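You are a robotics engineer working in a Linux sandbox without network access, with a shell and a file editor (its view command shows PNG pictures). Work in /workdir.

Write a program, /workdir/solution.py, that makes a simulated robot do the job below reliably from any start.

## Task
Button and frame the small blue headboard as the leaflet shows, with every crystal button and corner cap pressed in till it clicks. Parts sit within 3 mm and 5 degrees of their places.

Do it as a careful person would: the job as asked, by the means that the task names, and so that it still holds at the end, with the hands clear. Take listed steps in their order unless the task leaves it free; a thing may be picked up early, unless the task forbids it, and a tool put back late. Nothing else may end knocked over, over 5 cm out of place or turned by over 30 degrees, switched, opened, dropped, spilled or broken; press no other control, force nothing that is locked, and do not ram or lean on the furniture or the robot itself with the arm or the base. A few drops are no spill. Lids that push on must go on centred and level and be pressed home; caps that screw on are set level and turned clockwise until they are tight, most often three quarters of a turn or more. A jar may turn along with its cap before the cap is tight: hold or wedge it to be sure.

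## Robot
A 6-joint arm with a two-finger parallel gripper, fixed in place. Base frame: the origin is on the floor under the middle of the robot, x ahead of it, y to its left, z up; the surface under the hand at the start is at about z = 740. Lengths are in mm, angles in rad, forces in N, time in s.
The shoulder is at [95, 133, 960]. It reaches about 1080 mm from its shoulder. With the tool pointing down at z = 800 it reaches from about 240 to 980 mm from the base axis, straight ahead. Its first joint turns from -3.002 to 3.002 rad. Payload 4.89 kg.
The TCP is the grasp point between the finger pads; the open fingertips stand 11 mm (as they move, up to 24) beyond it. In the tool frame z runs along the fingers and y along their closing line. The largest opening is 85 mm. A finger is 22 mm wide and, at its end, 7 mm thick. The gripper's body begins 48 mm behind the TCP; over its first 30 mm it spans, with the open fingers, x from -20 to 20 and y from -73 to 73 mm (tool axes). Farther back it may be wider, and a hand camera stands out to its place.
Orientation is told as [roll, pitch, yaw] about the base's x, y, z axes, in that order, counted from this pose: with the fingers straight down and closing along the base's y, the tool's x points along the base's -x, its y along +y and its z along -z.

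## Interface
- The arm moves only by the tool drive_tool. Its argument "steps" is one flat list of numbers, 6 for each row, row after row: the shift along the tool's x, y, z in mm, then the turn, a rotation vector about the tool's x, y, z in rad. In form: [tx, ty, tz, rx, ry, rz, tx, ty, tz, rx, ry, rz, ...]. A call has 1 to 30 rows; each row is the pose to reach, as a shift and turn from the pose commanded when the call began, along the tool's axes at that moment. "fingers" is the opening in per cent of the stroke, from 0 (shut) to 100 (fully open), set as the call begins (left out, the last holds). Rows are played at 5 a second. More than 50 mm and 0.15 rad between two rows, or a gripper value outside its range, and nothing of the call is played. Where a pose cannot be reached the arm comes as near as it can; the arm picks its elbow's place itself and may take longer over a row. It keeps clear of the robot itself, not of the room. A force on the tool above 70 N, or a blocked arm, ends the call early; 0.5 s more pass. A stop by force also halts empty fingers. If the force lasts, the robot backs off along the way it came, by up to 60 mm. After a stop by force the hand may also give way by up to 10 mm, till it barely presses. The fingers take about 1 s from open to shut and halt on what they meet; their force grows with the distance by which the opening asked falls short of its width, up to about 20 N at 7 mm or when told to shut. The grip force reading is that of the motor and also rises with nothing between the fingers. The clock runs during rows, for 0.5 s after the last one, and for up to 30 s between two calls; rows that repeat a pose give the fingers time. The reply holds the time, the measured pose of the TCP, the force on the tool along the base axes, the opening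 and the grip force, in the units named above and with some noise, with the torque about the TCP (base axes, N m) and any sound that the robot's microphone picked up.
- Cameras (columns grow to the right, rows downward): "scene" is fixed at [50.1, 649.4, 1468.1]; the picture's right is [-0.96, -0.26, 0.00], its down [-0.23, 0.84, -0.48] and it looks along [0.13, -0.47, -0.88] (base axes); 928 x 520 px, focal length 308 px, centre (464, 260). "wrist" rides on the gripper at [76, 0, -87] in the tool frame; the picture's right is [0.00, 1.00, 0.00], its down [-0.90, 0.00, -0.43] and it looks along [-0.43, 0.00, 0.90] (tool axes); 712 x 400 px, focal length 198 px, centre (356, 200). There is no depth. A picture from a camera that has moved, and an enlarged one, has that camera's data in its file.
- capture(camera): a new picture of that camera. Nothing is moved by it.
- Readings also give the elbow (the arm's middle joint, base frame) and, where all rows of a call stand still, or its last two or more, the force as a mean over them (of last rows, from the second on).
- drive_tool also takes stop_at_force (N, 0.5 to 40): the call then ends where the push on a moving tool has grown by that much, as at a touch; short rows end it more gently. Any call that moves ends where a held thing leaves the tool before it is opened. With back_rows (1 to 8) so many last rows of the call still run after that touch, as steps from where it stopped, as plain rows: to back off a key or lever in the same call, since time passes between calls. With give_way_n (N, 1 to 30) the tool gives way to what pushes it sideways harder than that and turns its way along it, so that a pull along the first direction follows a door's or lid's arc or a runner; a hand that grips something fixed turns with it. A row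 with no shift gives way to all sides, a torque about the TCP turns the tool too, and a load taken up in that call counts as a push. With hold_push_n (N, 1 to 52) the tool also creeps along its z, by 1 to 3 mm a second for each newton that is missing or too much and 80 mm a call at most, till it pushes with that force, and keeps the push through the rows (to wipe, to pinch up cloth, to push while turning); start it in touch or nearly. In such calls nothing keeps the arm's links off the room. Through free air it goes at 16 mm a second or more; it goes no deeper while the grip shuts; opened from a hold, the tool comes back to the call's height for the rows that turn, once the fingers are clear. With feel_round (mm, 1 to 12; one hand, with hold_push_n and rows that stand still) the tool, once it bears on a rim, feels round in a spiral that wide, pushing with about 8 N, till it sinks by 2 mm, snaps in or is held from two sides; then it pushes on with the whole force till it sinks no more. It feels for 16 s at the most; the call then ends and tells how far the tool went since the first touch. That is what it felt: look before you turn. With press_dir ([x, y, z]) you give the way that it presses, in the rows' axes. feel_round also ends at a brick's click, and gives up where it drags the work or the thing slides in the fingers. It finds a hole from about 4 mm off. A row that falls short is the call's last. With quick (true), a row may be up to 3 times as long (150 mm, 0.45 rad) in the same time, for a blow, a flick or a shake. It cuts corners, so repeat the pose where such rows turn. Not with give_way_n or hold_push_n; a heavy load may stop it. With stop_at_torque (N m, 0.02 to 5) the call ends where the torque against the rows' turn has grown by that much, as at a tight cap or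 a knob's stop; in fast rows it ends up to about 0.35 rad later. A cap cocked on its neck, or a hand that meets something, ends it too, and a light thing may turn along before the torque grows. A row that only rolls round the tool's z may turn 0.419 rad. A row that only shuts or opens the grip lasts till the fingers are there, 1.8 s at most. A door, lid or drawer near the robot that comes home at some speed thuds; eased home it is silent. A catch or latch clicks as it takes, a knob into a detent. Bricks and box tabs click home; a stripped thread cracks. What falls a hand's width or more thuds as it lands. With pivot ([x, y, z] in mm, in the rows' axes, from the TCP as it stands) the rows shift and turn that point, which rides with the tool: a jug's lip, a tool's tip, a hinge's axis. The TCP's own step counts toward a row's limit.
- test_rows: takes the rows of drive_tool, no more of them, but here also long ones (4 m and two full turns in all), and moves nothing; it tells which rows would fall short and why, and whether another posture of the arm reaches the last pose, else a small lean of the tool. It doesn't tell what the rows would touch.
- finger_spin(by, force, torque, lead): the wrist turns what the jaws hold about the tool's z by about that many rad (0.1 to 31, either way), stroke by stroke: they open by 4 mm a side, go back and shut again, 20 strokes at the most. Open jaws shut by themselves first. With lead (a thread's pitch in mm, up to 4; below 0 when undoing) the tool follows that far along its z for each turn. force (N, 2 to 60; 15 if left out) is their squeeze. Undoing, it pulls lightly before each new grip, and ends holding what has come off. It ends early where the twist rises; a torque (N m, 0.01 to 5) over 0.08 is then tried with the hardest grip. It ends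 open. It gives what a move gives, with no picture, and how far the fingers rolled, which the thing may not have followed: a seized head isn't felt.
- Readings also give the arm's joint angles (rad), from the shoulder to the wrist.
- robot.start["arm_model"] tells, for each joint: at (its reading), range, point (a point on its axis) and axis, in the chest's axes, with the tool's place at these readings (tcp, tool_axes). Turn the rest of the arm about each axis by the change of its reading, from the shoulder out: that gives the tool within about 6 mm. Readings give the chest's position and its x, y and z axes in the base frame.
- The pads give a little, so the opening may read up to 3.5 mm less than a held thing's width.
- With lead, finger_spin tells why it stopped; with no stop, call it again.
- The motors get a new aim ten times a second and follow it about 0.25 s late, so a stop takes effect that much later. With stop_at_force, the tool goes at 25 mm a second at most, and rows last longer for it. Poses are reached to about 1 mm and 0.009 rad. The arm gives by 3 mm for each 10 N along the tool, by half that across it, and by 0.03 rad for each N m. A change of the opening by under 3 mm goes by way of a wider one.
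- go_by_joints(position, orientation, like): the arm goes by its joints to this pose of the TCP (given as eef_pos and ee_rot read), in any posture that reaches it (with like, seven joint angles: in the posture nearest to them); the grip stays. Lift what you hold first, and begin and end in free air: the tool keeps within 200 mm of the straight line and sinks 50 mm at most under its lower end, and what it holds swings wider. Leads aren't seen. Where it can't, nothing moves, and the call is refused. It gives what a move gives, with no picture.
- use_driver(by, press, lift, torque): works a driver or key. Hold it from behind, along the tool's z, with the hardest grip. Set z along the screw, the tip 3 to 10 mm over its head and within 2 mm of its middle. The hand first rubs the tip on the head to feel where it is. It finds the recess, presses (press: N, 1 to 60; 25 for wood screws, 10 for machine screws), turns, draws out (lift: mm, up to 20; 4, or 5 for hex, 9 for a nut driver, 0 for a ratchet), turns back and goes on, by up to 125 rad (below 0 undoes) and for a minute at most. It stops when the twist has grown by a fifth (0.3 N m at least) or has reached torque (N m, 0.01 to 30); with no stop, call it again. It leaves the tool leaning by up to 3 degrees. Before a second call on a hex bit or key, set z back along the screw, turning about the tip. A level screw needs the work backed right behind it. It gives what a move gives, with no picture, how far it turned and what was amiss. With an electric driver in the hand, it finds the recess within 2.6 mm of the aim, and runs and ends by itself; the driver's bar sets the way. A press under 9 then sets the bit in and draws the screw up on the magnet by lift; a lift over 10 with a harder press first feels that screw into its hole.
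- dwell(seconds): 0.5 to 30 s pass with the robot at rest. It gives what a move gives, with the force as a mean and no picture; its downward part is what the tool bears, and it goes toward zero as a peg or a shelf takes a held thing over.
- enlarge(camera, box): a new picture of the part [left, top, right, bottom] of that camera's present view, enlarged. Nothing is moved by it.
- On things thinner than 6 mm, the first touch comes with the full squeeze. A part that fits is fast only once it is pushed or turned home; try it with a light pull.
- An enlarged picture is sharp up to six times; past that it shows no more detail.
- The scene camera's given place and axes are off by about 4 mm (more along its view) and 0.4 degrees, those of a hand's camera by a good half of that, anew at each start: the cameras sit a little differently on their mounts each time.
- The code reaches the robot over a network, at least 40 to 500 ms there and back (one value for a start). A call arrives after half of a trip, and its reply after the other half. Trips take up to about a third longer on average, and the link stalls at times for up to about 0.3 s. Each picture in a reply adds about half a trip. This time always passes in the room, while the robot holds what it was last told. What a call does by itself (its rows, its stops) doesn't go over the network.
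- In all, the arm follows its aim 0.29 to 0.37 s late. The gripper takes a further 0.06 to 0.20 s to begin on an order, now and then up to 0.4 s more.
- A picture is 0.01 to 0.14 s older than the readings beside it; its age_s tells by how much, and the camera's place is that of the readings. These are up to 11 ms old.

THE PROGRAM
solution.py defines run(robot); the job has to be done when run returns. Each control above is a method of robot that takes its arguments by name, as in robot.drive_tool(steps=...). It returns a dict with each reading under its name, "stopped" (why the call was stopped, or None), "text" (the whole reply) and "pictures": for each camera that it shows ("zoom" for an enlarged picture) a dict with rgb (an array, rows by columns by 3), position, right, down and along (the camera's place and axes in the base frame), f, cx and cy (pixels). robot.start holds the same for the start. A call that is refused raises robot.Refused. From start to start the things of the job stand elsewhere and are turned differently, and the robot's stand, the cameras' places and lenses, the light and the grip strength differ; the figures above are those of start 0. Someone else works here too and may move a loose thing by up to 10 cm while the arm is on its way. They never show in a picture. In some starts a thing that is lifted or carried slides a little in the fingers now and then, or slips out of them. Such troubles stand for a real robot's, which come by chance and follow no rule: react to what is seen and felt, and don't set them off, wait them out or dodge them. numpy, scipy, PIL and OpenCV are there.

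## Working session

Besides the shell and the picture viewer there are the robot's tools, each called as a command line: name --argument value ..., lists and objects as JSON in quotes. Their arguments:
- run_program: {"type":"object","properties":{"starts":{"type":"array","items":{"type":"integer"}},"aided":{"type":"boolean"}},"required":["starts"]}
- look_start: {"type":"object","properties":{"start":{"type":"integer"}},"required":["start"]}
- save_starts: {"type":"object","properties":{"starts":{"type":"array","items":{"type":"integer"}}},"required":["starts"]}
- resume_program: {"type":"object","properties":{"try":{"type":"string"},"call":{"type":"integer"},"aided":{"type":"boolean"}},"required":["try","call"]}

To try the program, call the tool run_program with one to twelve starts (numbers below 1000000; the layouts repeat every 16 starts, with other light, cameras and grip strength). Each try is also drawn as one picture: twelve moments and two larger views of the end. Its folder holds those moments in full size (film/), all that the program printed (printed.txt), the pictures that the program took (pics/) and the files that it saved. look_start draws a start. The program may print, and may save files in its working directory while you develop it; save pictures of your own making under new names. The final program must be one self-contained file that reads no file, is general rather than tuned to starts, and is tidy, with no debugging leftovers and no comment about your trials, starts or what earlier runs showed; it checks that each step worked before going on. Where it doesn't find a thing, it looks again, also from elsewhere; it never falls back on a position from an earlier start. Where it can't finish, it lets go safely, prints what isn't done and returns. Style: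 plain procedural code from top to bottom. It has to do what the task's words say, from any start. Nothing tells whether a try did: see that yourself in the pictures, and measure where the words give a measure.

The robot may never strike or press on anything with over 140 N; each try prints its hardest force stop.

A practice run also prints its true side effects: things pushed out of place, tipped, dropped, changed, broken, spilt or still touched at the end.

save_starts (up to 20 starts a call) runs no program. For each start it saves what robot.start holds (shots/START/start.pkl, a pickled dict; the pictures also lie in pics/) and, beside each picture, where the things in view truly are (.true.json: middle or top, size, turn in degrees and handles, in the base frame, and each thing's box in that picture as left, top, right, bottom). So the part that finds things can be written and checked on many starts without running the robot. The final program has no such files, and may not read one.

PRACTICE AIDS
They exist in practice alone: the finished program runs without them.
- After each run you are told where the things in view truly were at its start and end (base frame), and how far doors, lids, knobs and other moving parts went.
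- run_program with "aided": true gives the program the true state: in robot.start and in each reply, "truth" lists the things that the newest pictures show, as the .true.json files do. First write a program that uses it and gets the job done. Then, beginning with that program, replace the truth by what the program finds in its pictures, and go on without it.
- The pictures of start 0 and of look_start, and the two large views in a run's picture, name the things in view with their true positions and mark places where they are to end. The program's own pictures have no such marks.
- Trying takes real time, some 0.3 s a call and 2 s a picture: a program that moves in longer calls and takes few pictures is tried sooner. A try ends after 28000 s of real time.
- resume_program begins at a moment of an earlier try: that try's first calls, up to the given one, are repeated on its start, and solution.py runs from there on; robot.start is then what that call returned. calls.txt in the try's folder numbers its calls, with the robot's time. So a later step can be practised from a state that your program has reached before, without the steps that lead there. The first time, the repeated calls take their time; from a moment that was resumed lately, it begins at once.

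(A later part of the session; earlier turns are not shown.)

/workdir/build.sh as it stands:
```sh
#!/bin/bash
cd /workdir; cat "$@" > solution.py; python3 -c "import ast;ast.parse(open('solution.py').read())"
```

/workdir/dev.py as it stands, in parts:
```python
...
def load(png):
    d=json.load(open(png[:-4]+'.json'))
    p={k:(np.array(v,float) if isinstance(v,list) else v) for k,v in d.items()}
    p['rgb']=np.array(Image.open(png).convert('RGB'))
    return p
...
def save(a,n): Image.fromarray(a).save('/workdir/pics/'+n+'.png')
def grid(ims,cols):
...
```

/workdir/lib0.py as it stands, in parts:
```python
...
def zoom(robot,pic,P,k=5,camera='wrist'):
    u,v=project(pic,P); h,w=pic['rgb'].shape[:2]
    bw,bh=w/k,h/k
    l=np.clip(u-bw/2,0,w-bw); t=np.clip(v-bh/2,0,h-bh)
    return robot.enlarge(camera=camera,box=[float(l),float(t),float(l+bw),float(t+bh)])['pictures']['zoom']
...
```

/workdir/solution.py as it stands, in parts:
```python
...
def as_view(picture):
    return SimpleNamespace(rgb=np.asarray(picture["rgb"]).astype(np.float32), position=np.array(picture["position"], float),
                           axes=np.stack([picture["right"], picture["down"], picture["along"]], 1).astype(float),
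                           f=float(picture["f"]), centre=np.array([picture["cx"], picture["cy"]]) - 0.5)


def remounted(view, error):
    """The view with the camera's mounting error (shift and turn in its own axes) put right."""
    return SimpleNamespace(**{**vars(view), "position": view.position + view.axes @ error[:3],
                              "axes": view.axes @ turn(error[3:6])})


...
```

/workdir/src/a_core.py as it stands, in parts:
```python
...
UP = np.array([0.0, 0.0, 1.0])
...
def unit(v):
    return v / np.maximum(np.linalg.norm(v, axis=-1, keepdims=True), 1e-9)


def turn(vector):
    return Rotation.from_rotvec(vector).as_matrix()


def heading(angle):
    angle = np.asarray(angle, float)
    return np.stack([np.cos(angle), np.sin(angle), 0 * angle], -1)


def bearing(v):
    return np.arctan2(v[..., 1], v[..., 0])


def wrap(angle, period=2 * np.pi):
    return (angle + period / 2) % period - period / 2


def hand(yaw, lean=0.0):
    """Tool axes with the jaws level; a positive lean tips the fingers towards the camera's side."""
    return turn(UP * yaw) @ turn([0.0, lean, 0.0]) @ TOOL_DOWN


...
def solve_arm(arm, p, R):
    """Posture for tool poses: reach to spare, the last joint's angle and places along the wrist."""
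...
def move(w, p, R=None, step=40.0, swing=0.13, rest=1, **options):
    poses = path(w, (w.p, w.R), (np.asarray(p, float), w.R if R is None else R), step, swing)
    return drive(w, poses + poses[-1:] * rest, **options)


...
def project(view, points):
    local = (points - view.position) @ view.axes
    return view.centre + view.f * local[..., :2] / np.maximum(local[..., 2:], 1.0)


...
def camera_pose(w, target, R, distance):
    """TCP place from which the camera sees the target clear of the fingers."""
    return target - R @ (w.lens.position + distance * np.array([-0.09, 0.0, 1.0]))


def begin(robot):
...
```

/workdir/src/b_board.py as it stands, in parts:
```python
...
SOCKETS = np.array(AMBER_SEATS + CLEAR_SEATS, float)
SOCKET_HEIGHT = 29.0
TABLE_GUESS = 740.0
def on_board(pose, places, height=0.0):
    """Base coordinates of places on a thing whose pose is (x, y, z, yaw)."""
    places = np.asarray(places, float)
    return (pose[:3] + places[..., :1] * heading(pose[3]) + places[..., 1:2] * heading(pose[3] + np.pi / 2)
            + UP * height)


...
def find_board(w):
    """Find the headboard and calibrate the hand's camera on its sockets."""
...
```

View /workdir/pics/a.png

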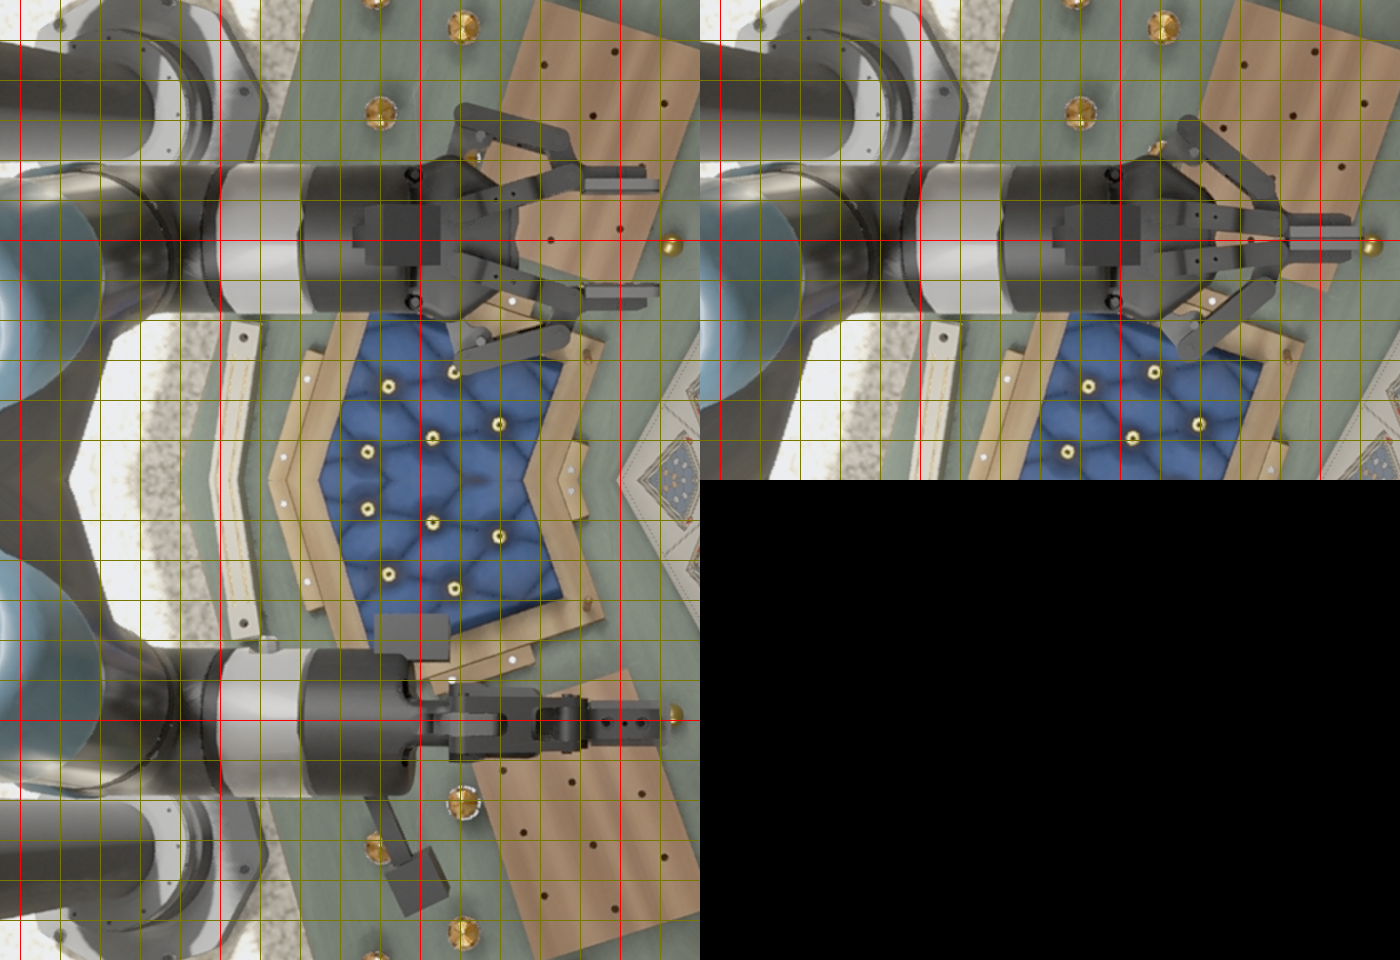

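```bash
cd /workdir; cat > src/x_collect.py <<'EOF'
import pickle
def view_from(w, target, distance, yaw, side=0.0):
    inward = unit((w.arm.base - target) * [1, 1, 0])
    for lean in np.arange(0, 0.9, 0.05):
        R = turn(np.cross(UP, inward) * lean) @ hand(yaw)
        p = camera_pose(w, target, R, distance) + R[:, 1] * side
        if solve_arm(w.arm, p, R).spare > 25:
            return p, R
def run(robot):
    w=begin(robot)
    log=[]; truth={}
    def shot(tag,target,zoom,info=None):
        lens=w.lens
        now = SimpleNamespace(position=w.p + w.R @ lens.position, axes=w.R @ lens.axes, f=lens.f, centre=lens.centre)
        size = lens.size / zoom
        corner = np.clip(project(now, np.asarray(target, float)) - size / 2, 0, lens.size - size)
        r = robot.enlarge(camera="wrist", box=[float(v) for v in np.r_[corner, corner + size]])
        for t in r['truth']: truth[(t['name'],tuple(t['centre']))]=t
        log.append(dict(tag=tag,p=w.p,R=w.R,opening=w.opening,info=info,target=target))
    find_board(w)
    away=w.board[3]+np.pi/2
    for u,v in ((400,-130),(400,130),(120,130),(120,-130),(-160,-130),(-160,130),(-440,130),(-440,-130)):
        T=on_board(w.board,(u,v)); T[2]=w.table
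        p,R=view_from(w,T,410,away)
        move(w,p,R,rest=2); shot('survey',T,2)
    things=sorted(truth.values(),key=lambda t:bearing(np.array(t['centre'])),reverse=True)
    for t in things:
        B=np.array(t['centre'])
        if 'button' in t['name'] and 'block' not in t['name'] or 'cap' in t['name']:
            if t['tilt']==0 and np.random.rand()<0.3 and 'button' in t['name']: continue
            for side in (-65,65):
                p,R=view_from(w,B,195,away,side)
                move(w,p,R,rest=2); shot('close',B,4,t)
    for t in things:
        B=np.array(t['centre'])
        if 'rail' in t['name'] and B[0]<1200 and (B-w.board[:3])@heading(w.board[3])<560 and B[2]<754:
            yaw=away+wrap(np.radians(t['yaw'])-away,np.pi)
            for e in (-1,1):
                E=B+heading(yaw)*e*(t['size'][0]/2-60)
                p,R=view_from(w,E,250,yaw)
                move(w,p,R,rest=2); shot('rail',E,2,t)
    pickle.dump(dict(log=log,truth=list(truth.values()),board=w.board,err=w.mount_error),open('data.pkl','wb'))
EOF
./build.sh src/a_core.py src/b_board.py src/x_collect.py
```

```text
(no output)
```

run_program --starts '[2,10,13,8]' --aided true

```text
start 2: the program ran to its end; ended at 110 s after 84 calls; force stops 0; side effects: none; picture: runs/008_start2/film.png
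truly, at the start (base frame, mm): long frame rail middle [975.0, 1.0, 752.0], turned 42.0 degrees; short frame rail middle [903.0, 152.0, 752.0], turned 43.0 degrees; long frame rail middle [1068.0, -55.0, 752.0], turned 50.0 degrees; short frame rail middle [906.0, 45.0, 752.0], turned 54.0 degrees; clear crystal button middle [426.0, 698.0, 754.0], turned -45.0 degrees; clear crystal button middle [417.0, 383.0, 754.0], turned 76.0 degrees; clear crystal button middle [636.0, 505.0, 754.0], turned -152.0 degrees; clear crystal button middle [434.0, 314.0, 754.0], turned -59.0 degrees; clear crystal button middle [528.0, 665.0, 754.0], turned 3.0 degrees; clear crystal button middle [543.0, 403.0, 757.0], turned -142.0 degrees; amber crystal button middle [583.0, 447.0, 754.0], turned 57.0 degrees; amber crystal button middle [379.0, 487.0, 754.0], turned -103.0 degrees; amber crystal button middle [332.0, 339.0, 754.0], turned 28.0 degrees; amber crystal button middle [565.0, 610.0, 754.0], turned -125.0 degrees; corner cap middle [312.0, 474.0, 748.0], turned 66.0 degrees; corner cap middle [313.0, 386.0, 748.0], turned -157.0 degrees
truly, at the end (base frame, mm): long frame rail middle [975.0, 1.0, 752.0], turned 42.0 degrees; short frame rail middle [903.0, 152.0, 752.0], turned 43.0 degrees; long frame rail middle [1068.0, -55.0, 752.0], turned 50.0 degrees; short frame rail middle [906.0, 45.0, 752.0], turned 54.0 degrees; clear crystal button middle [426.0, 698.0, 754.0], turned -45.0 degrees; clear crystal button middle [417.0, 383.0, 754.0], turned 76.0 degrees; clear crystal button middle [636.0, 505.0, 754.0], turned -152.0 degrees; clear crystal button middle [434.0, 314.0, 754.0], turned -59.0 degrees; clear crystal button middle [528.0, 665.0, 754.0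], turned 3.0 degrees; clear crystal button middle [543.0, 403.0, 757.0], turned -142.0 degrees; amber crystal button middle [583.0, 447.0, 754.0], turned 57.0 degrees; amber crystal button middle [379.0, 487.0, 754.0], turned -103.0 degrees; amber crystal button middle [332.0, 339.0, 754.0], turned 28.0 degrees; amber crystal button middle [565.0, 610.0, 754.0], turned -125.0 degrees; corner cap middle [312.0, 474.0, 748.0], turned 66.0 degrees; corner cap middle [313.0, 386.0, 748.0], turned -157.0 degrees
fit 56 56 0.098 [-1.400000e-03  1.814000e+00  1.801000e-01  4.000000e-04  4.000000e-03
 -6.200000e-03  6.938883e+02  2.701152e+02  7.677039e+02 -7.777000e-01]

start 10: the program ran to its end; ended at 135 s after 76 calls; force stops 0; side effects: none; picture: runs/008_start10/film.png
truly, at the start (base frame, mm): long frame rail middle [982.0, -54.0, 752.0], turned 26.0 degrees; short frame rail middle [825.0, 154.0, 752.0], turned 50.0 degrees; long frame rail middle [866.0, 16.0, 752.0], turned 40.0 degrees; short frame rail middle [862.0, 100.0, 752.0], turned 45.0 degrees; clear crystal button middle [234.0, 588.0, 754.0], turned 20.0 degrees; clear crystal button middle [448.0, 426.0, 754.0], turned -175.0 degrees; clear crystal button middle [291.0, 519.0, 754.0], turned 74.0 degrees; clear crystal button middle [438.0, 279.0, 754.0], turned -34.0 degrees; clear crystal button middle [491.0, 694.0, 754.0], turned 164.0 degrees; clear crystal button middle [563.0, 683.0, 754.0], turned -15.0 degrees; amber crystal button middle [655.0, 553.0, 754.0], turned -98.0 degrees; amber crystal button middle [363.0, 477.0, 754.0], turned -2.0 degrees; amber crystal button middle [313.0, 657.0, 754.0], turned 79.0 degrees; amber crystal button middle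 [274.0, 652.0, 750.0], turned 53.0 degrees; corner cap middle [286.0, 630.0, 748.0], turned -64.0 degrees; corner cap middle [553.0, 704.0, 748.0], turned 133.0 degrees
truly, at the end (base frame, mm): long frame rail middle [982.0, -54.0, 752.0], turned 26.0 degrees; short frame rail middle [825.0, 154.0, 752.0], turned 50.0 degrees; long frame rail middle [866.0, 16.0, 752.0], turned 40.0 degrees; short frame rail middle [862.0, 100.0, 752.0], turned 45.0 degrees; clear crystal button middle [234.0, 588.0, 754.0], turned 20.0 degrees; clear crystal button middle [448.0, 426.0, 754.0], turned -175.0 degrees; clear crystal button middle [291.0, 519.0, 754.0], turned 74.0 degrees; clear crystal button middle [438.0, 279.0, 754.0], turned -34.0 degrees; clear crystal button middle [491.0, 694.0, 754.0], turned 164.0 degrees; clear crystal button middle [563.0, 683.0, 754.0], turned -15.0 degrees; amber crystal button middle [655.0, 553.0, 754.0], turned -98.0 degrees; amber crystal button middle [363.0, 477.0, 754.0], turned -2.0 degrees; amber crystal button middle [313.0, 657.0, 754.0], turned 79.0 degrees; amber crystal button middle [274.0, 652.0, 750.0], turned 53.0 degrees; corner cap middle [286.0, 630.0, 748.0], turned -64.0 degrees; corner cap middle [553.0, 704.0, 748.0], turned 133.0 degrees
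fit 57 57 0.107 [-2.407600e+00 -1.966600e+00  2.016600e+00 -3.200000e-03 -3.000000e-04
 -1.600000e-03  6.584778e+02  3.065850e+02  7.679277e+02 -7.832000e-01]

start 13: the program ran to its end; ended at 134 s after 80 calls; force stops 0; side effects: none; picture: runs/008_start13/film.png
truly, at the start (base frame, mm): long frame rail middle [848.0, 16.0, 752.0], turned 48.0 degrees; short frame rail middle [804.0, 126.0, 752.0], turned 50.0 degrees; long frame rail middle [1020.0, -13.0, 752.0], turned -167.0 degrees; short frame rail middle [819.0, 62.0, 752.0], turned 45.0 degrees; clear crystal button middle [411.0, 392.0, 754.0], turned -173.0 degrees; clear crystal button middle [585.0, 549.0, 754.0], turned 103.0 degrees; clear crystal button middle [264.0, 519.0, 754.0], turned 139.0 degrees; clear crystal button middle [503.0, 610.0, 754.0], turned 44.0 degrees; clear crystal button middle [185.0, 506.0, 754.0], turned -81.0 degrees; clear crystal button middle [320.0, 291.0, 754.0], turned -178.0 degrees; amber crystal button middle [238.0, 652.0, 750.0], turned -32.0 degrees; amber crystal button middle [291.0, 412.0, 750.0], turned -16.0 degrees; amber crystal button middle [221.0, 434.0, 754.0], turned -144.0 degrees; amber crystal button middle [346.0, 682.0, 754.0], turned -121.0 degrees; corner cap middle [264.0, 664.0, 748.0], turned 2.0 degrees; corner cap middle [552.0, 693.0, 748.0], turned 121.0 degrees
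truly, at the end (base frame, mm): long frame rail middle [848.0, 16.0, 752.0], turned 48.0 degrees; short frame rail middle [804.0, 126.0, 752.0], turned 50.0 degrees; long frame rail middle [1020.0, -13.0, 752.0], turned -167.0 degrees; short frame rail middle [819.0, 62.0, 752.0], turned 45.0 degrees; clear crystal button middle [411.0, 392.0, 754.0], turned -173.0 degrees; clear crystal button middle [585.0, 549.0, 754.0], turned 103.0 degrees; clear crystal button middle [264.0, 519.0, 754.0], turned 139.0 degrees; clear crystal button middle [503.0, 610.0, 754.0], turned 44.0 degrees; clear crystal button middle [185.0, 506.0, 754.0], turned -81.0 degrees; clear crystal button middle [320.0, 291.0, 754.0], turned -178.0 degrees; amber crystal button middle [238.0, 652.0, 750.0], turned -32.0 degrees; amber crystal button middle [291.0, 412.0, 750.0], turned -16.0 degrees; amber crystal button middle [221.0, 434.0, 754.0], turned -144.0 degrees; amber crystal button middle [346.0, 682.0, 754.0], turned -121.0 degrees; corner cap middle [264.0, 664.0, 748.0], turned 2.0 degrees; corner cap middle [552.0, 693.0, 748.0], turned 121.0 degrees
fit 57 57 0.107 [ 1.881100e+00 -2.094400e+00  2.535200e+00 -1.100000e-03 -1.800000e-03
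 -6.100000e-03  6.236337e+02  2.718603e+02  7.678422e+02 -7.820000e-01]

start 8: the program ran to its end; ended at 128 s after 76 calls; force stops 0; side effects: none; picture: runs/008_start8/film.png
truly, at the start (base frame, mm): long frame rail middle [1054.0, 170.0, 752.0], turned 40.0 degrees; short frame rail middle [901.0, 225.0, 752.0], turned -133.0 degrees; long frame rail middle [1077.0, 14.0, 752.0], turned -123.0 degrees; short frame rail middle [920.0, 148.0, 752.0], turned 47.0 degrees; clear crystal button middle [431.0, 436.0, 754.0], turned -143.0 degrees; clear crystal button middle [711.0, 640.0, 754.0], turned -143.0 degrees; clear crystal button middle [508.0, 360.0, 754.0], turned -150.0 degrees; clear crystal button middle [288.0, 653.0, 754.0], turned 98.0 degrees; clear crystal button middle [658.0, 696.0, 750.0], turned -25.0 degrees; clear crystal button middle [403.0, 750.0, 754.0], turned -8.0 degrees; amber crystal button middle [286.0, 564.0, 754.0], turned -175.0 degrees; amber crystal button middle [382.0, 698.0, 754.0], turned 146.0 degrees; amber crystal button middle [516.0, 475.0, 754.0], turned -57.0 degrees; amber crystal button middle [500.0, 814.0, 754.0], turned 7.0 degrees; corner cap middle [379.0, 458.0, 748.0], turned -6.0 degrees; corner cap middle [679.0, 682.0, 748.0], turned 58.0 degrees
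truly, at the end (base frame, mm): long frame rail middle [1054.0, 170.0, 752.0], turned 40.0 degrees; short frame rail middle [901.0, 225.0, 752.0], turned -133.0 degrees; long frame rail middle [1077.0, 14.0, 752.0], turned -123.0 degrees; short frame rail middle [920.0, 148.0, 752.0], turned 47.0 degrees; clear crystal button middle [431.0, 436.0, 754.0], turned -143.0 degrees; clear crystal button middle [711.0, 640.0, 754.0], turned -143.0 degrees; clear crystal button middle [508.0, 360.0, 754.0], turned -150.0 degrees; clear crystal button middle [288.0, 653.0, 754.0], turned 98.0 degrees; clear crystal button middle [658.0, 696.0, 750.0], turned -25.0 degrees; clear crystal button middle [403.0, 750.0, 754.0], turned -8.0 degrees; amber crystal button middle [286.0, 564.0, 754.0], turned -175.0 degrees; amber crystal button middle [382.0, 698.0, 754.0], turned 146.0 degrees; amber crystal button middle [516.0, 475.0, 754.0], turned -57.0 degrees; amber crystal button middle [500.0, 814.0, 754.0], turned 7.0 degrees; corner cap middle [379.0, 458.0, 748.0], turned -6.0 degrees; corner cap middle [679.0, 682.0, 748.0], turned 58.0 degrees
fit 57 57 0.091 [-2.174000e+00 -1.371800e+00 -2.752300e+00  3.200000e-03  1.300000e-03
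  2.600000e-03  7.303905e+02  3.777593e+02  7.682079e+02 -7.875000e-01]
```

```bash
cd /workdir; ls runs; ls $(ls -d runs/* | tail -1); du -sh runs; df -h . | tail -1
```

```text
002_start15
003_start6
004_start3
005_start3
006_start3
007_start15
008_start10
008_start13
008_start2
008_start8
calls.txt
data.pkl
film
film.png
pics
printed.txt
solution.py
139M	runs
/dev/vda        252G  1.6G   80G   2% /
```

```bash
cd /workdir; sed -i 's/SOCKET_HEIGHT = 29.0/SOCKET_HEIGHT = 28.0/' src/b_board.py; cat > data.py <<'EOF'
import pickle, glob, numpy as np, dev, cv2
from types import SimpleNamespace
def load_run(d, s):
    D=pickle.load(open(d+'/data.pkl','rb'))
    files=sorted(glob.glob(d+'/pics/*zoom.png'))
    n=len(files)-len(D['log'])
    D['calib']=[s.remounted(s.as_view(dev.load(f)),D['err']) for f in files[:n]]
    D['views']=[]
    for f,l in zip(files[n:],D['log']):
        v=s.remounted(s.as_view(dev.load(f)),D['err']); v.tool_p,v.tool_R,v.opening=l['p'],l['R'],l['opening']; v.tag=l['tag']; v.info=l['info']; v.file=f
        D['views'].append(v)
    return D
EOF
python3 - <<'EOF'
import solution as s, data, dev, cv2, numpy as np
D=data.load_run('runs/008_start13',s)
dev.save(dev.grid([cv2.resize(v.rgb.astype(np.uint8),None,fx=.66,fy=.66,interpolation=cv2.INTER_AREA) for v in D['views'] if v.tag=='survey'],4),'a')
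ims=[]
for k in (2,10,13,8):
    D=data.load_run(f'runs/008_start{k}',s)
    for v in D['views']:
        if v.tag=='close' and (v.info['tilt']!=0 or (k==13 and v.info['centre'][1]<520 and v.info['centre'][0]<330)):
            c=s.project(v,np.array(v.info['centre'])).astype(int)
            im=cv2.getRectSubPix(v.rgb,(230,230),tuple(map(float,c))).astype(np.uint8).copy()
            cv2.putText(im,f"{k} {v.info['name'][:5]} {v.info['tilt']}",(3,14),0,.5,(255,255,0),1); ims.append(im)
dev.save(dev.grid(ims,8),'b')
EOF
```

```text
(no output)
```

View /workdir/pics/a.png

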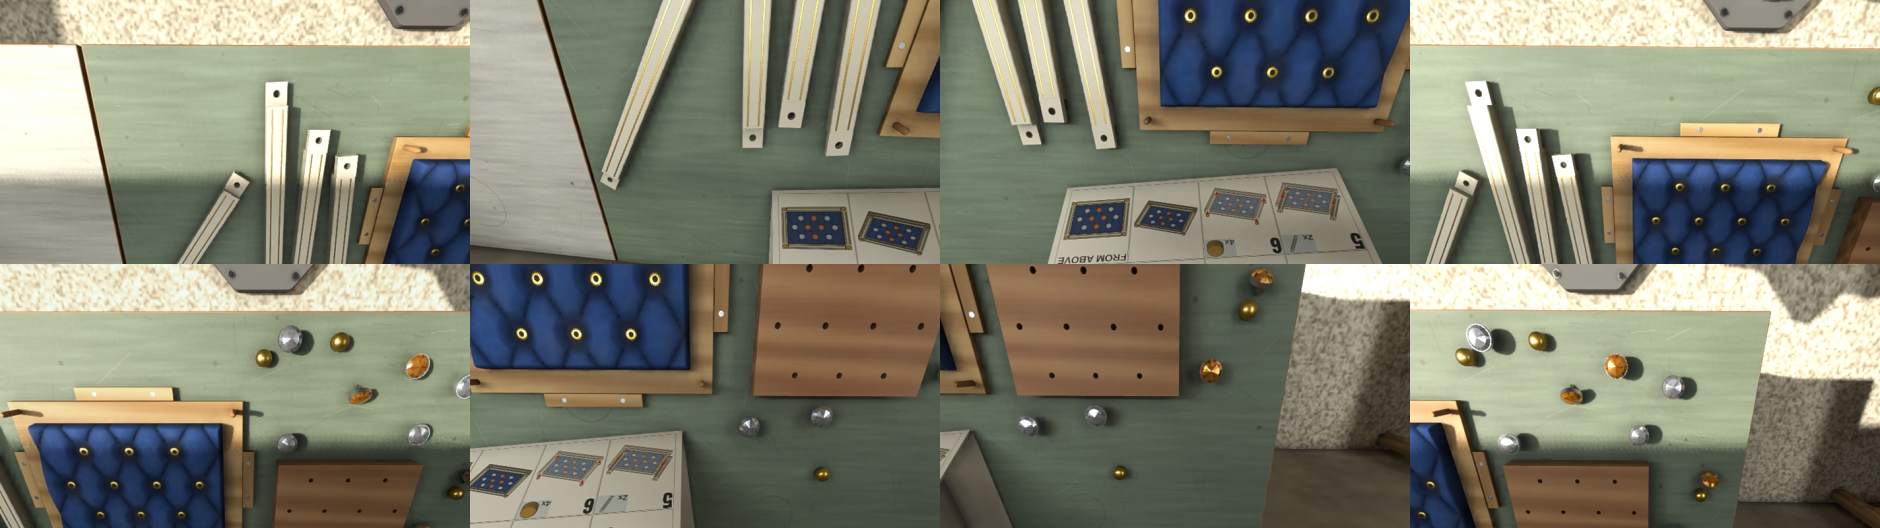

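View /workdir/pics/b.png

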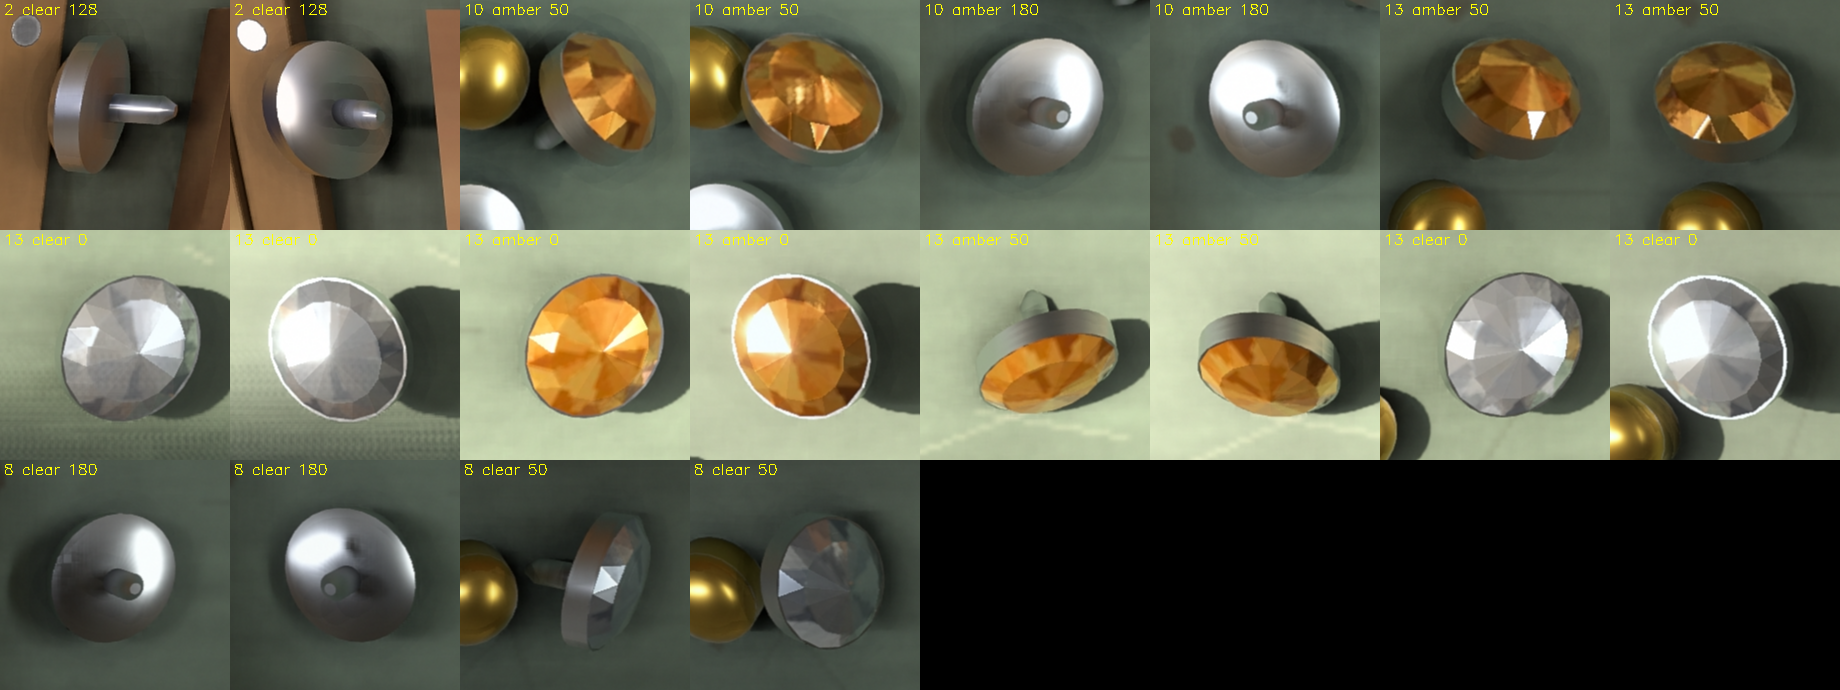

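run_program --starts '[22,20,27,25,16,28]' --aided true

```text
start 22: the program ran to its end; ended at 109 s after 80 calls; force stops 0; side effects: none; picture: runs/009_start22/film.png
truly, at the start (base frame, mm): long frame rail middle [883.0, 149.0, 752.0], turned 47.0 degrees; short frame rail middle [731.0, 195.0, 752.0], turned 45.0 degrees; long frame rail middle [888.0, 31.0, 752.0], turned 38.0 degrees; short frame rail middle [906.0, 278.0, 752.0], turned 55.0 degrees; clear crystal button middle [563.0, 646.0, 754.0], turned -138.0 degrees; clear crystal button middle [151.0, 665.0, 754.0], turned -86.0 degrees; clear crystal button middle [337.0, 783.0, 750.0], turned 78.0 degrees; clear crystal button middle [139.0, 606.0, 754.0], turned -41.0 degrees; clear crystal button middle [615.0, 598.0, 754.0], turned 123.0 degrees; clear crystal button middle [244.0, 615.0, 754.0], turned 61.0 degrees; amber crystal button middle [313.0, 414.0, 754.0], turned 140.0 degrees; amber crystal button middle [184.0, 574.0, 754.0], turned 4.0 degrees; amber crystal button middle [499.0, 675.0, 755.0], turned 136.0 degrees; amber crystal button middle [321.0, 522.0, 754.0], turned -52.0 degrees; corner cap middle [576.0, 741.0, 748.0], turned 6.0 degrees; corner cap middle [380.0, 307.0, 748.0], turned -144.0 degrees
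truly, at the end (base frame, mm): long frame rail middle [883.0, 149.0, 752.0], turned 47.0 degrees; short frame rail middle [731.0, 195.0, 752.0], turned 45.0 degrees; long frame rail middle [888.0, 31.0, 752.0], turned 38.0 degrees; short frame rail middle [906.0, 278.0, 752.0], turned 55.0 degrees; clear crystal button middle [563.0, 646.0, 754.0], turned -138.0 degrees; clear crystal button middle [151.0, 665.0, 754.0], turned -86.0 degrees; clear crystal button middle [337.0, 783.0, 750.0], turned 78.0 degrees; clear crystal button middle [139.0, 606.0, 754.0], turned -41.0 degrees; clear crystal button middle [570.0, 594.0, 754.0], turned 12.0 degrees; clear crystal button middle [244.0, 615.0, 754.0], turned 61.0 degrees; amber crystal button middle [313.0, 414.0, 754.0], turned 140.0 degrees; amber crystal button middle [184.0, 574.0, 754.0], turned 4.0 degrees; amber crystal button middle [499.0, 675.0, 755.0], turned 136.0 degrees; amber crystal button middle [321.0, 522.0, 754.0], turned -52.0 degrees; corner cap middle [569.0, 754.0, 748.0], turned -3.0 degrees; corner cap middle [380.0, 307.0, 748.0], turned -144.0 degrees
fit 57 57 0.125 [-4.895000e-01  1.395300e+00  5.816400e+00 -3.100000e-03 -4.000000e-03
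  5.300000e-03  5.897282e+02  3.753467e+02  7.679398e+02 -7.895000e-01]

start 20: the program ran to its end; ended at 118 s after 84 calls; force stops 0; side effects: none; picture: runs/009_start20/film.png
truly, at the start (base frame, mm): long frame rail middle [895.0, 0.0, 752.0], turned 49.0 degrees; short frame rail middle [651.0, 126.0, 752.0], turned 43.0 degrees; long frame rail middle [838.0, 81.0, 752.0], turned 32.0 degrees; short frame rail middle [718.0, 100.0, 752.0], turned 43.0 degrees; clear crystal button middle [365.0, 430.0, 751.0], turned -41.0 degrees; clear crystal button middle [276.0, 376.0, 754.0], turned -144.0 degrees; clear crystal button middle [239.0, 436.0, 754.0], turned -5.0 degrees; clear crystal button middle [44.0, 458.0, 754.0], turned -65.0 degrees; clear crystal button middle [544.0, 523.0, 754.0], turned -88.0 degrees; clear crystal button middle [462.0, 577.0, 754.0], turned -153.0 degrees; amber crystal button middle [242.0, 699.0, 754.0], turned -9.0 degrees; amber crystal button middle [165.0, 400.0, 754.0], turned -90.0 degrees; amber crystal button middle [137.0, 598.0, 754.0], turned 132.0 degrees; amber crystal button middle [340.0, 727.0, 754.0], turned 46.0 degrees; corner cap middle [70.0, 547.0, 748.0], turned 146.0 degrees; corner cap middle [56.0, 485.0, 748.0], turned -58.0 degrees
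truly, at the end (base frame, mm): long frame rail middle [895.0, 0.0, 752.0], turned 49.0 degrees; short frame rail middle [651.0, 126.0, 752.0], turned 43.0 degrees; long frame rail middle [838.0, 81.0, 752.0], turned 32.0 degrees; short frame rail middle [718.0, 100.0, 752.0], turned 43.0 degrees; clear crystal button middle [365.0, 430.0, 751.0], turned -41.0 degrees; clear crystal button middle [276.0, 376.0, 754.0], turned -144.0 degrees; clear crystal button middle [239.0, 436.0, 754.0], turned -5.0 degrees; clear crystal button middle [44.0, 458.0, 754.0], turned -65.0 degrees; clear crystal button middle [544.0, 523.0, 754.0], turned -88.0 degrees; clear crystal button middle [462.0, 577.0, 754.0], turned -153.0 degrees; amber crystal button middle [242.0, 699.0, 754.0], turned -9.0 degrees; amber crystal button middle [165.0, 400.0, 754.0], turned -90.0 degrees; amber crystal button middle [137.0, 598.0, 754.0], turned 132.0 degrees; amber crystal button middle [340.0, 727.0, 754.0], turned 46.0 degrees; corner cap middle [70.0, 547.0, 748.0], turned 146.0 degrees; corner cap middle [56.0, 485.0, 748.0], turned -58.0 degrees
fit 56 54 0.106 [ 4.453000e-01 -7.225000e-01  2.841500e+00 -3.900000e-03  7.000000e-04
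  3.600000e-03  5.185802e+02  3.065349e+02  7.676983e+02 -7.862000e-01]

start 27: the program ran to its end; ended at 101 s after 76 calls; force stops 0; side effects: none; picture: runs/009_start27/film.png
truly, at the start (base frame, mm): long frame rail middle [822.0, 115.0, 752.0], turned 41.0 degrees; short frame rail middle [739.0, 215.0, 752.0], turned 45.0 degrees; long frame rail middle [928.0, 43.0, 752.0], turned 33.0 degrees; short frame rail middle [806.0, 194.0, 752.0], turned -134.0 degrees; clear crystal button middle [194.0, 562.0, 754.0], turned -99.0 degrees; clear crystal button middle [291.0, 815.0, 754.0], turned -178.0 degrees; clear crystal button middle [231.0, 648.0, 754.0], turned -67.0 degrees; clear crystal button middle [267.0, 555.0, 754.0], turned -172.0 degrees; clear crystal button middle [206.0, 521.0, 754.0], turned -70.0 degrees; clear crystal button middle [483.0, 553.0, 750.0], turned -72.0 degrees; amber crystal button middle [144.0, 607.0, 754.0], turned -65.0 degrees; amber crystal button middle [506.0, 697.0, 754.0], turned -50.0 degrees; amber crystal button middle [584.0, 631.0, 754.0], turned -88.0 degrees; amber crystal button middle [340.0, 506.0, 754.0], turned -110.0 degrees; corner cap middle [247.0, 737.0, 748.0], turned 19.0 degrees; corner cap middle [316.0, 810.0, 748.0], turned 153.0 degrees
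truly, at the end (base frame, mm): long frame rail middle [822.0, 115.0, 752.0], turned 41.0 degrees; short frame rail middle [739.0, 215.0, 752.0], turned 45.0 degrees; long frame rail middle [928.0, 43.0, 752.0], turned 33.0 degrees; short frame rail middle [806.0, 194.0, 752.0], turned -134.0 degrees; amber crystal button middle [340.0, 506.0, 754.0], turned -110.0 degrees; corner cap middle [296.0, 448.0, 748.0], turned -32.0 degrees; corner cap middle [273.0, 521.0, 748.0], turned 126.0 degrees
fit 58 57 0.175 [-1.742000e-01 -1.265300e+00  1.708200e+00  8.000000e-04 -1.500000e-03
  4.200000e-03  5.883196e+02  3.761467e+02  7.677265e+02 -7.934000e-01]

start 25: the program ran to its end; ended at 129 s after 80 calls; force stops 0; side effects: none; picture: runs/009_start25/film.png
truly, at the start (base frame, mm): long frame rail middle [791.0, 161.0, 752.0], turned 45.0 degrees; short frame rail middle [677.0, 230.0, 752.0], turned 37.0 degrees; long frame rail middle [866.0, 119.0, 752.0], turned -146.0 degrees; short frame rail middle [761.0, 221.0, 752.0], turned 45.0 degrees; clear crystal button middle [345.0, 389.0, 754.0], turned 34.0 degrees; clear crystal button middle [371.0, 343.0, 754.0], turned 138.0 degrees; clear crystal button middle [172.0, 748.0, 754.0], turned -85.0 degrees; clear crystal button middle [396.0, 826.0, 754.0], turned -22.0 degrees; clear crystal button middle [574.0, 613.0, 750.0], turned -159.0 degrees; clear crystal button middle [134.0, 605.0, 754.0], turned 166.0 degrees; amber crystal button middle [232.0, 645.0, 754.0], turned 86.0 degrees; amber crystal button middle [476.0, 705.0, 754.0], turned 152.0 degrees; amber crystal button middle [171.0, 550.0, 754.0], turned 21.0 degrees; amber crystal button middle [305.0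, 422.0, 754.0], turned 39.0 degrees; corner cap middle [254.0, 869.0, 748.0], turned -14.0 degrees; corner cap middle [313.0, 498.0, 748.0], turned -58.0 degrees
truly, at the end (base frame, mm): long frame rail middle [791.0, 161.0, 752.0], turned 45.0 degrees; short frame rail middle [677.0, 230.0, 752.0], turned 37.0 degrees; long frame rail middle [866.0, 119.0, 752.0], turned -146.0 degrees; short frame rail middle [761.0, 221.0, 752.0], turned 45.0 degrees; clear crystal button middle [345.0, 389.0, 754.0], turned 34.0 degrees; clear crystal button middle [371.0, 343.0, 754.0], turned 138.0 degrees; clear crystal button middle [172.0, 748.0, 754.0], turned -85.0 degrees; clear crystal button middle [396.0, 826.0, 754.0], turned -22.0 degrees; clear crystal button middle [574.0, 613.0, 750.0], turned -159.0 degrees; clear crystal button middle [134.0, 605.0, 754.0], turned 166.0 degrees; amber crystal button middle [232.0, 645.0, 754.0], turned 86.0 degrees; amber crystal button middle [476.0, 705.0, 754.0], turned 152.0 degrees; amber crystal button middle [171.0, 550.0, 754.0], turned 21.0 degrees; amber crystal button middle [305.0, 422.0, 754.0], turned 39.0 degrees; corner cap middle [254.0, 869.0, 748.0], turned -14.0 degrees; corner cap middle [313.0, 498.0, 748.0], turned -58.0 degrees
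fit 57 57 0.157 [-1.047800e+00 -5.498000e-01 -3.359100e+00 -4.000000e-04 -5.800000e-03
  6.600000e-03  5.542809e+02  4.111229e+02  7.675475e+02 -7.929000e-01]

start 16: the program ran to its end; ended at 107 s after 80 calls; force stops 0; side effects: none; picture: runs/009_start16/film.png
truly, at the start (base frame, mm): long frame rail middle [813.0, 47.0, 752.0], turned -134.0 degrees; short frame rail middle [474.0, 155.0, 752.0], turned -36.0 degrees; long frame rail middle [946.0, 58.0, 752.0], turned 38.0 degrees; short frame rail middle [790.0, 113.0, 752.0], turned 48.0 degrees; clear crystal button middle [303.0, 489.0, 754.0], turned 105.0 degrees; clear crystal button middle [221.0, 492.0, 754.0], turned -111.0 degrees; clear crystal button middle [180.0, 484.0, 754.0], turned -44.0 degrees; clear crystal button middle [188.0, 611.0, 754.0], turned -70.0 degrees; clear crystal button middle [345.0, 397.0, 754.0], turned 142.0 degrees; clear crystal button middle [272.0, 392.0, 754.0], turned 21.0 degrees; amber crystal button middle [509.0, 641.0, 754.0], turned -113.0 degrees; amber crystal button middle [291.0, 668.0, 754.0], turned -94.0 degrees; amber crystal button middle [462.0, 477.0, 754.0], turned 89.0 degrees; amber crystal button middle [574.0, 573.0, 754.0], turned 148.0 degrees; corner cap middle [258.0, 441.0, 748.0], turned -124.0 degrees; corner cap middle [128.0, 501.0, 748.0], turned -63.0 degrees
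truly, at the end (base frame, mm): long frame rail middle [813.0, 47.0, 752.0], turned -134.0 degrees; short frame rail middle [474.0, 155.0, 752.0], turned -36.0 degrees; long frame rail middle [946.0, 58.0, 752.0], turned 38.0 degrees; short frame rail middle [790.0, 113.0, 752.0], turned 48.0 degrees; clear crystal button middle [303.0, 489.0, 754.0], turned 105.0 degrees; clear crystal button middle [221.0, 492.0, 754.0], turned -111.0 degrees; clear crystal button middle [180.0, 484.0, 754.0], turned -44.0 degrees; clear crystal button middle [188.0, 611.0, 754.0], turned -70.0 degrees; clear crystal button middle [345.0, 397.0, 754.0], turned 142.0 degrees; clear crystal button middle [272.0, 392.0, 754.0], turned 21.0 degrees; amber crystal button middle [509.0, 641.0, 754.0], turned -113.0 degrees; amber crystal button middle [291.0, 668.0, 754.0], turned -94.0 degrees; amber crystal button middle [462.0, 477.0, 754.0], turned 89.0 degrees; amber crystal button middle [574.0, 573.0, 754.0], turned 148.0 degrees; corner cap middle [258.0, 441.0, 748.0], turned -124.0 degrees; corner cap middle [128.0, 501.0, 748.0], turned -63.0 degrees
fit 57 57 0.102 [-2.886000e-01  2.267200e+00  3.470700e+00 -4.800000e-03 -1.000000e-03
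  7.000000e-04  5.882595e+02  3.059116e+02  7.681512e+02 -7.861000e-01]

start 28: the program ran to its end; ended at 140 s after 88 calls; force stops 0; side effects: none; picture: runs/009_start28/film.png
truly, at the start (base frame, mm): long frame rail middle [941.0, 105.0, 752.0], turned 42.0 degrees; short frame rail middle [865.0, 180.0, 752.0], turned 45.0 degrees; long frame rail middle [1015.0, 44.0, 752.0], turned -143.0 degrees; short frame rail middle [890.0, 133.0, 752.0], turned 45.0 degrees; clear crystal button middle [544.0, 769.0, 754.0], turned -162.0 degrees; clear crystal button middle [749.0, 525.0, 754.0], turned -11.0 degrees; clear crystal button middle [300.0, 516.0, 754.0], turned -16.0 degrees; clear crystal button middle [363.0, 745.0, 754.0], turned -54.0 degrees; clear crystal button middle [294.0, 670.0, 754.0], turned 63.0 degrees; clear crystal button middle [691.0, 579.0, 754.0], turned 32.0 degrees; amber crystal button middle [317.0, 578.0, 754.0], turned -29.0 degrees; amber crystal button middle [409.0, 400.0, 754.0], turned 172.0 degrees; amber crystal button middle [612.0, 658.0, 754.0], turned -123.0 degrees; amber crystal button middle [467.0, 475.0, 754.0], turned -142.0 degrees; corner cap middle [345.0, 488.0, 748.0], turned 118.0 degrees; corner cap middle [243.0, 638.0, 748.0], turned -127.0 degrees
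truly, at the end (base frame, mm): long frame rail middle [941.0, 105.0, 752.0], turned 42.0 degrees; short frame rail middle [865.0, 180.0, 752.0], turned 45.0 degrees; long frame rail middle [1015.0, 44.0, 752.0], turned -143.0 degrees; short frame rail middle [890.0, 133.0, 752.0], turned 45.0 degrees; clear crystal button middle [544.0, 769.0, 754.0], turned -162.0 degrees; clear crystal button middle [749.0, 525.0, 754.0], turned -11.0 degrees; clear crystal button middle [300.0, 516.0, 754.0], turned -16.0 degrees; clear crystal button middle [363.0, 745.0, 754.0], turned -54.0 degrees; clear crystal button middle [294.0, 670.0, 754.0], turned 63.0 degrees; clear crystal button middle [691.0, 579.0, 754.0], turned 32.0 degrees; amber crystal button middle [317.0, 578.0, 754.0], turned -29.0 degrees; amber crystal button middle [409.0, 400.0, 754.0], turned 172.0 degrees; amber crystal button middle [612.0, 658.0, 754.0], turned -123.0 degrees; amber crystal button middle [467.0, 475.0, 754.0], turned -142.0 degrees; corner cap middle [345.0, 488.0, 748.0], turned 118.0 degrees; corner cap middle [243.0, 638.0, 748.0], turned -127.0 degrees
fit 58 58 0.081 [ 8.557000e-01 -2.240000e+00 -3.550000e-01 -6.500000e-03  3.500000e-03
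  7.000000e-04  6.963344e+02  3.420569e+02  7.683662e+02 -7.787000e-01]
```

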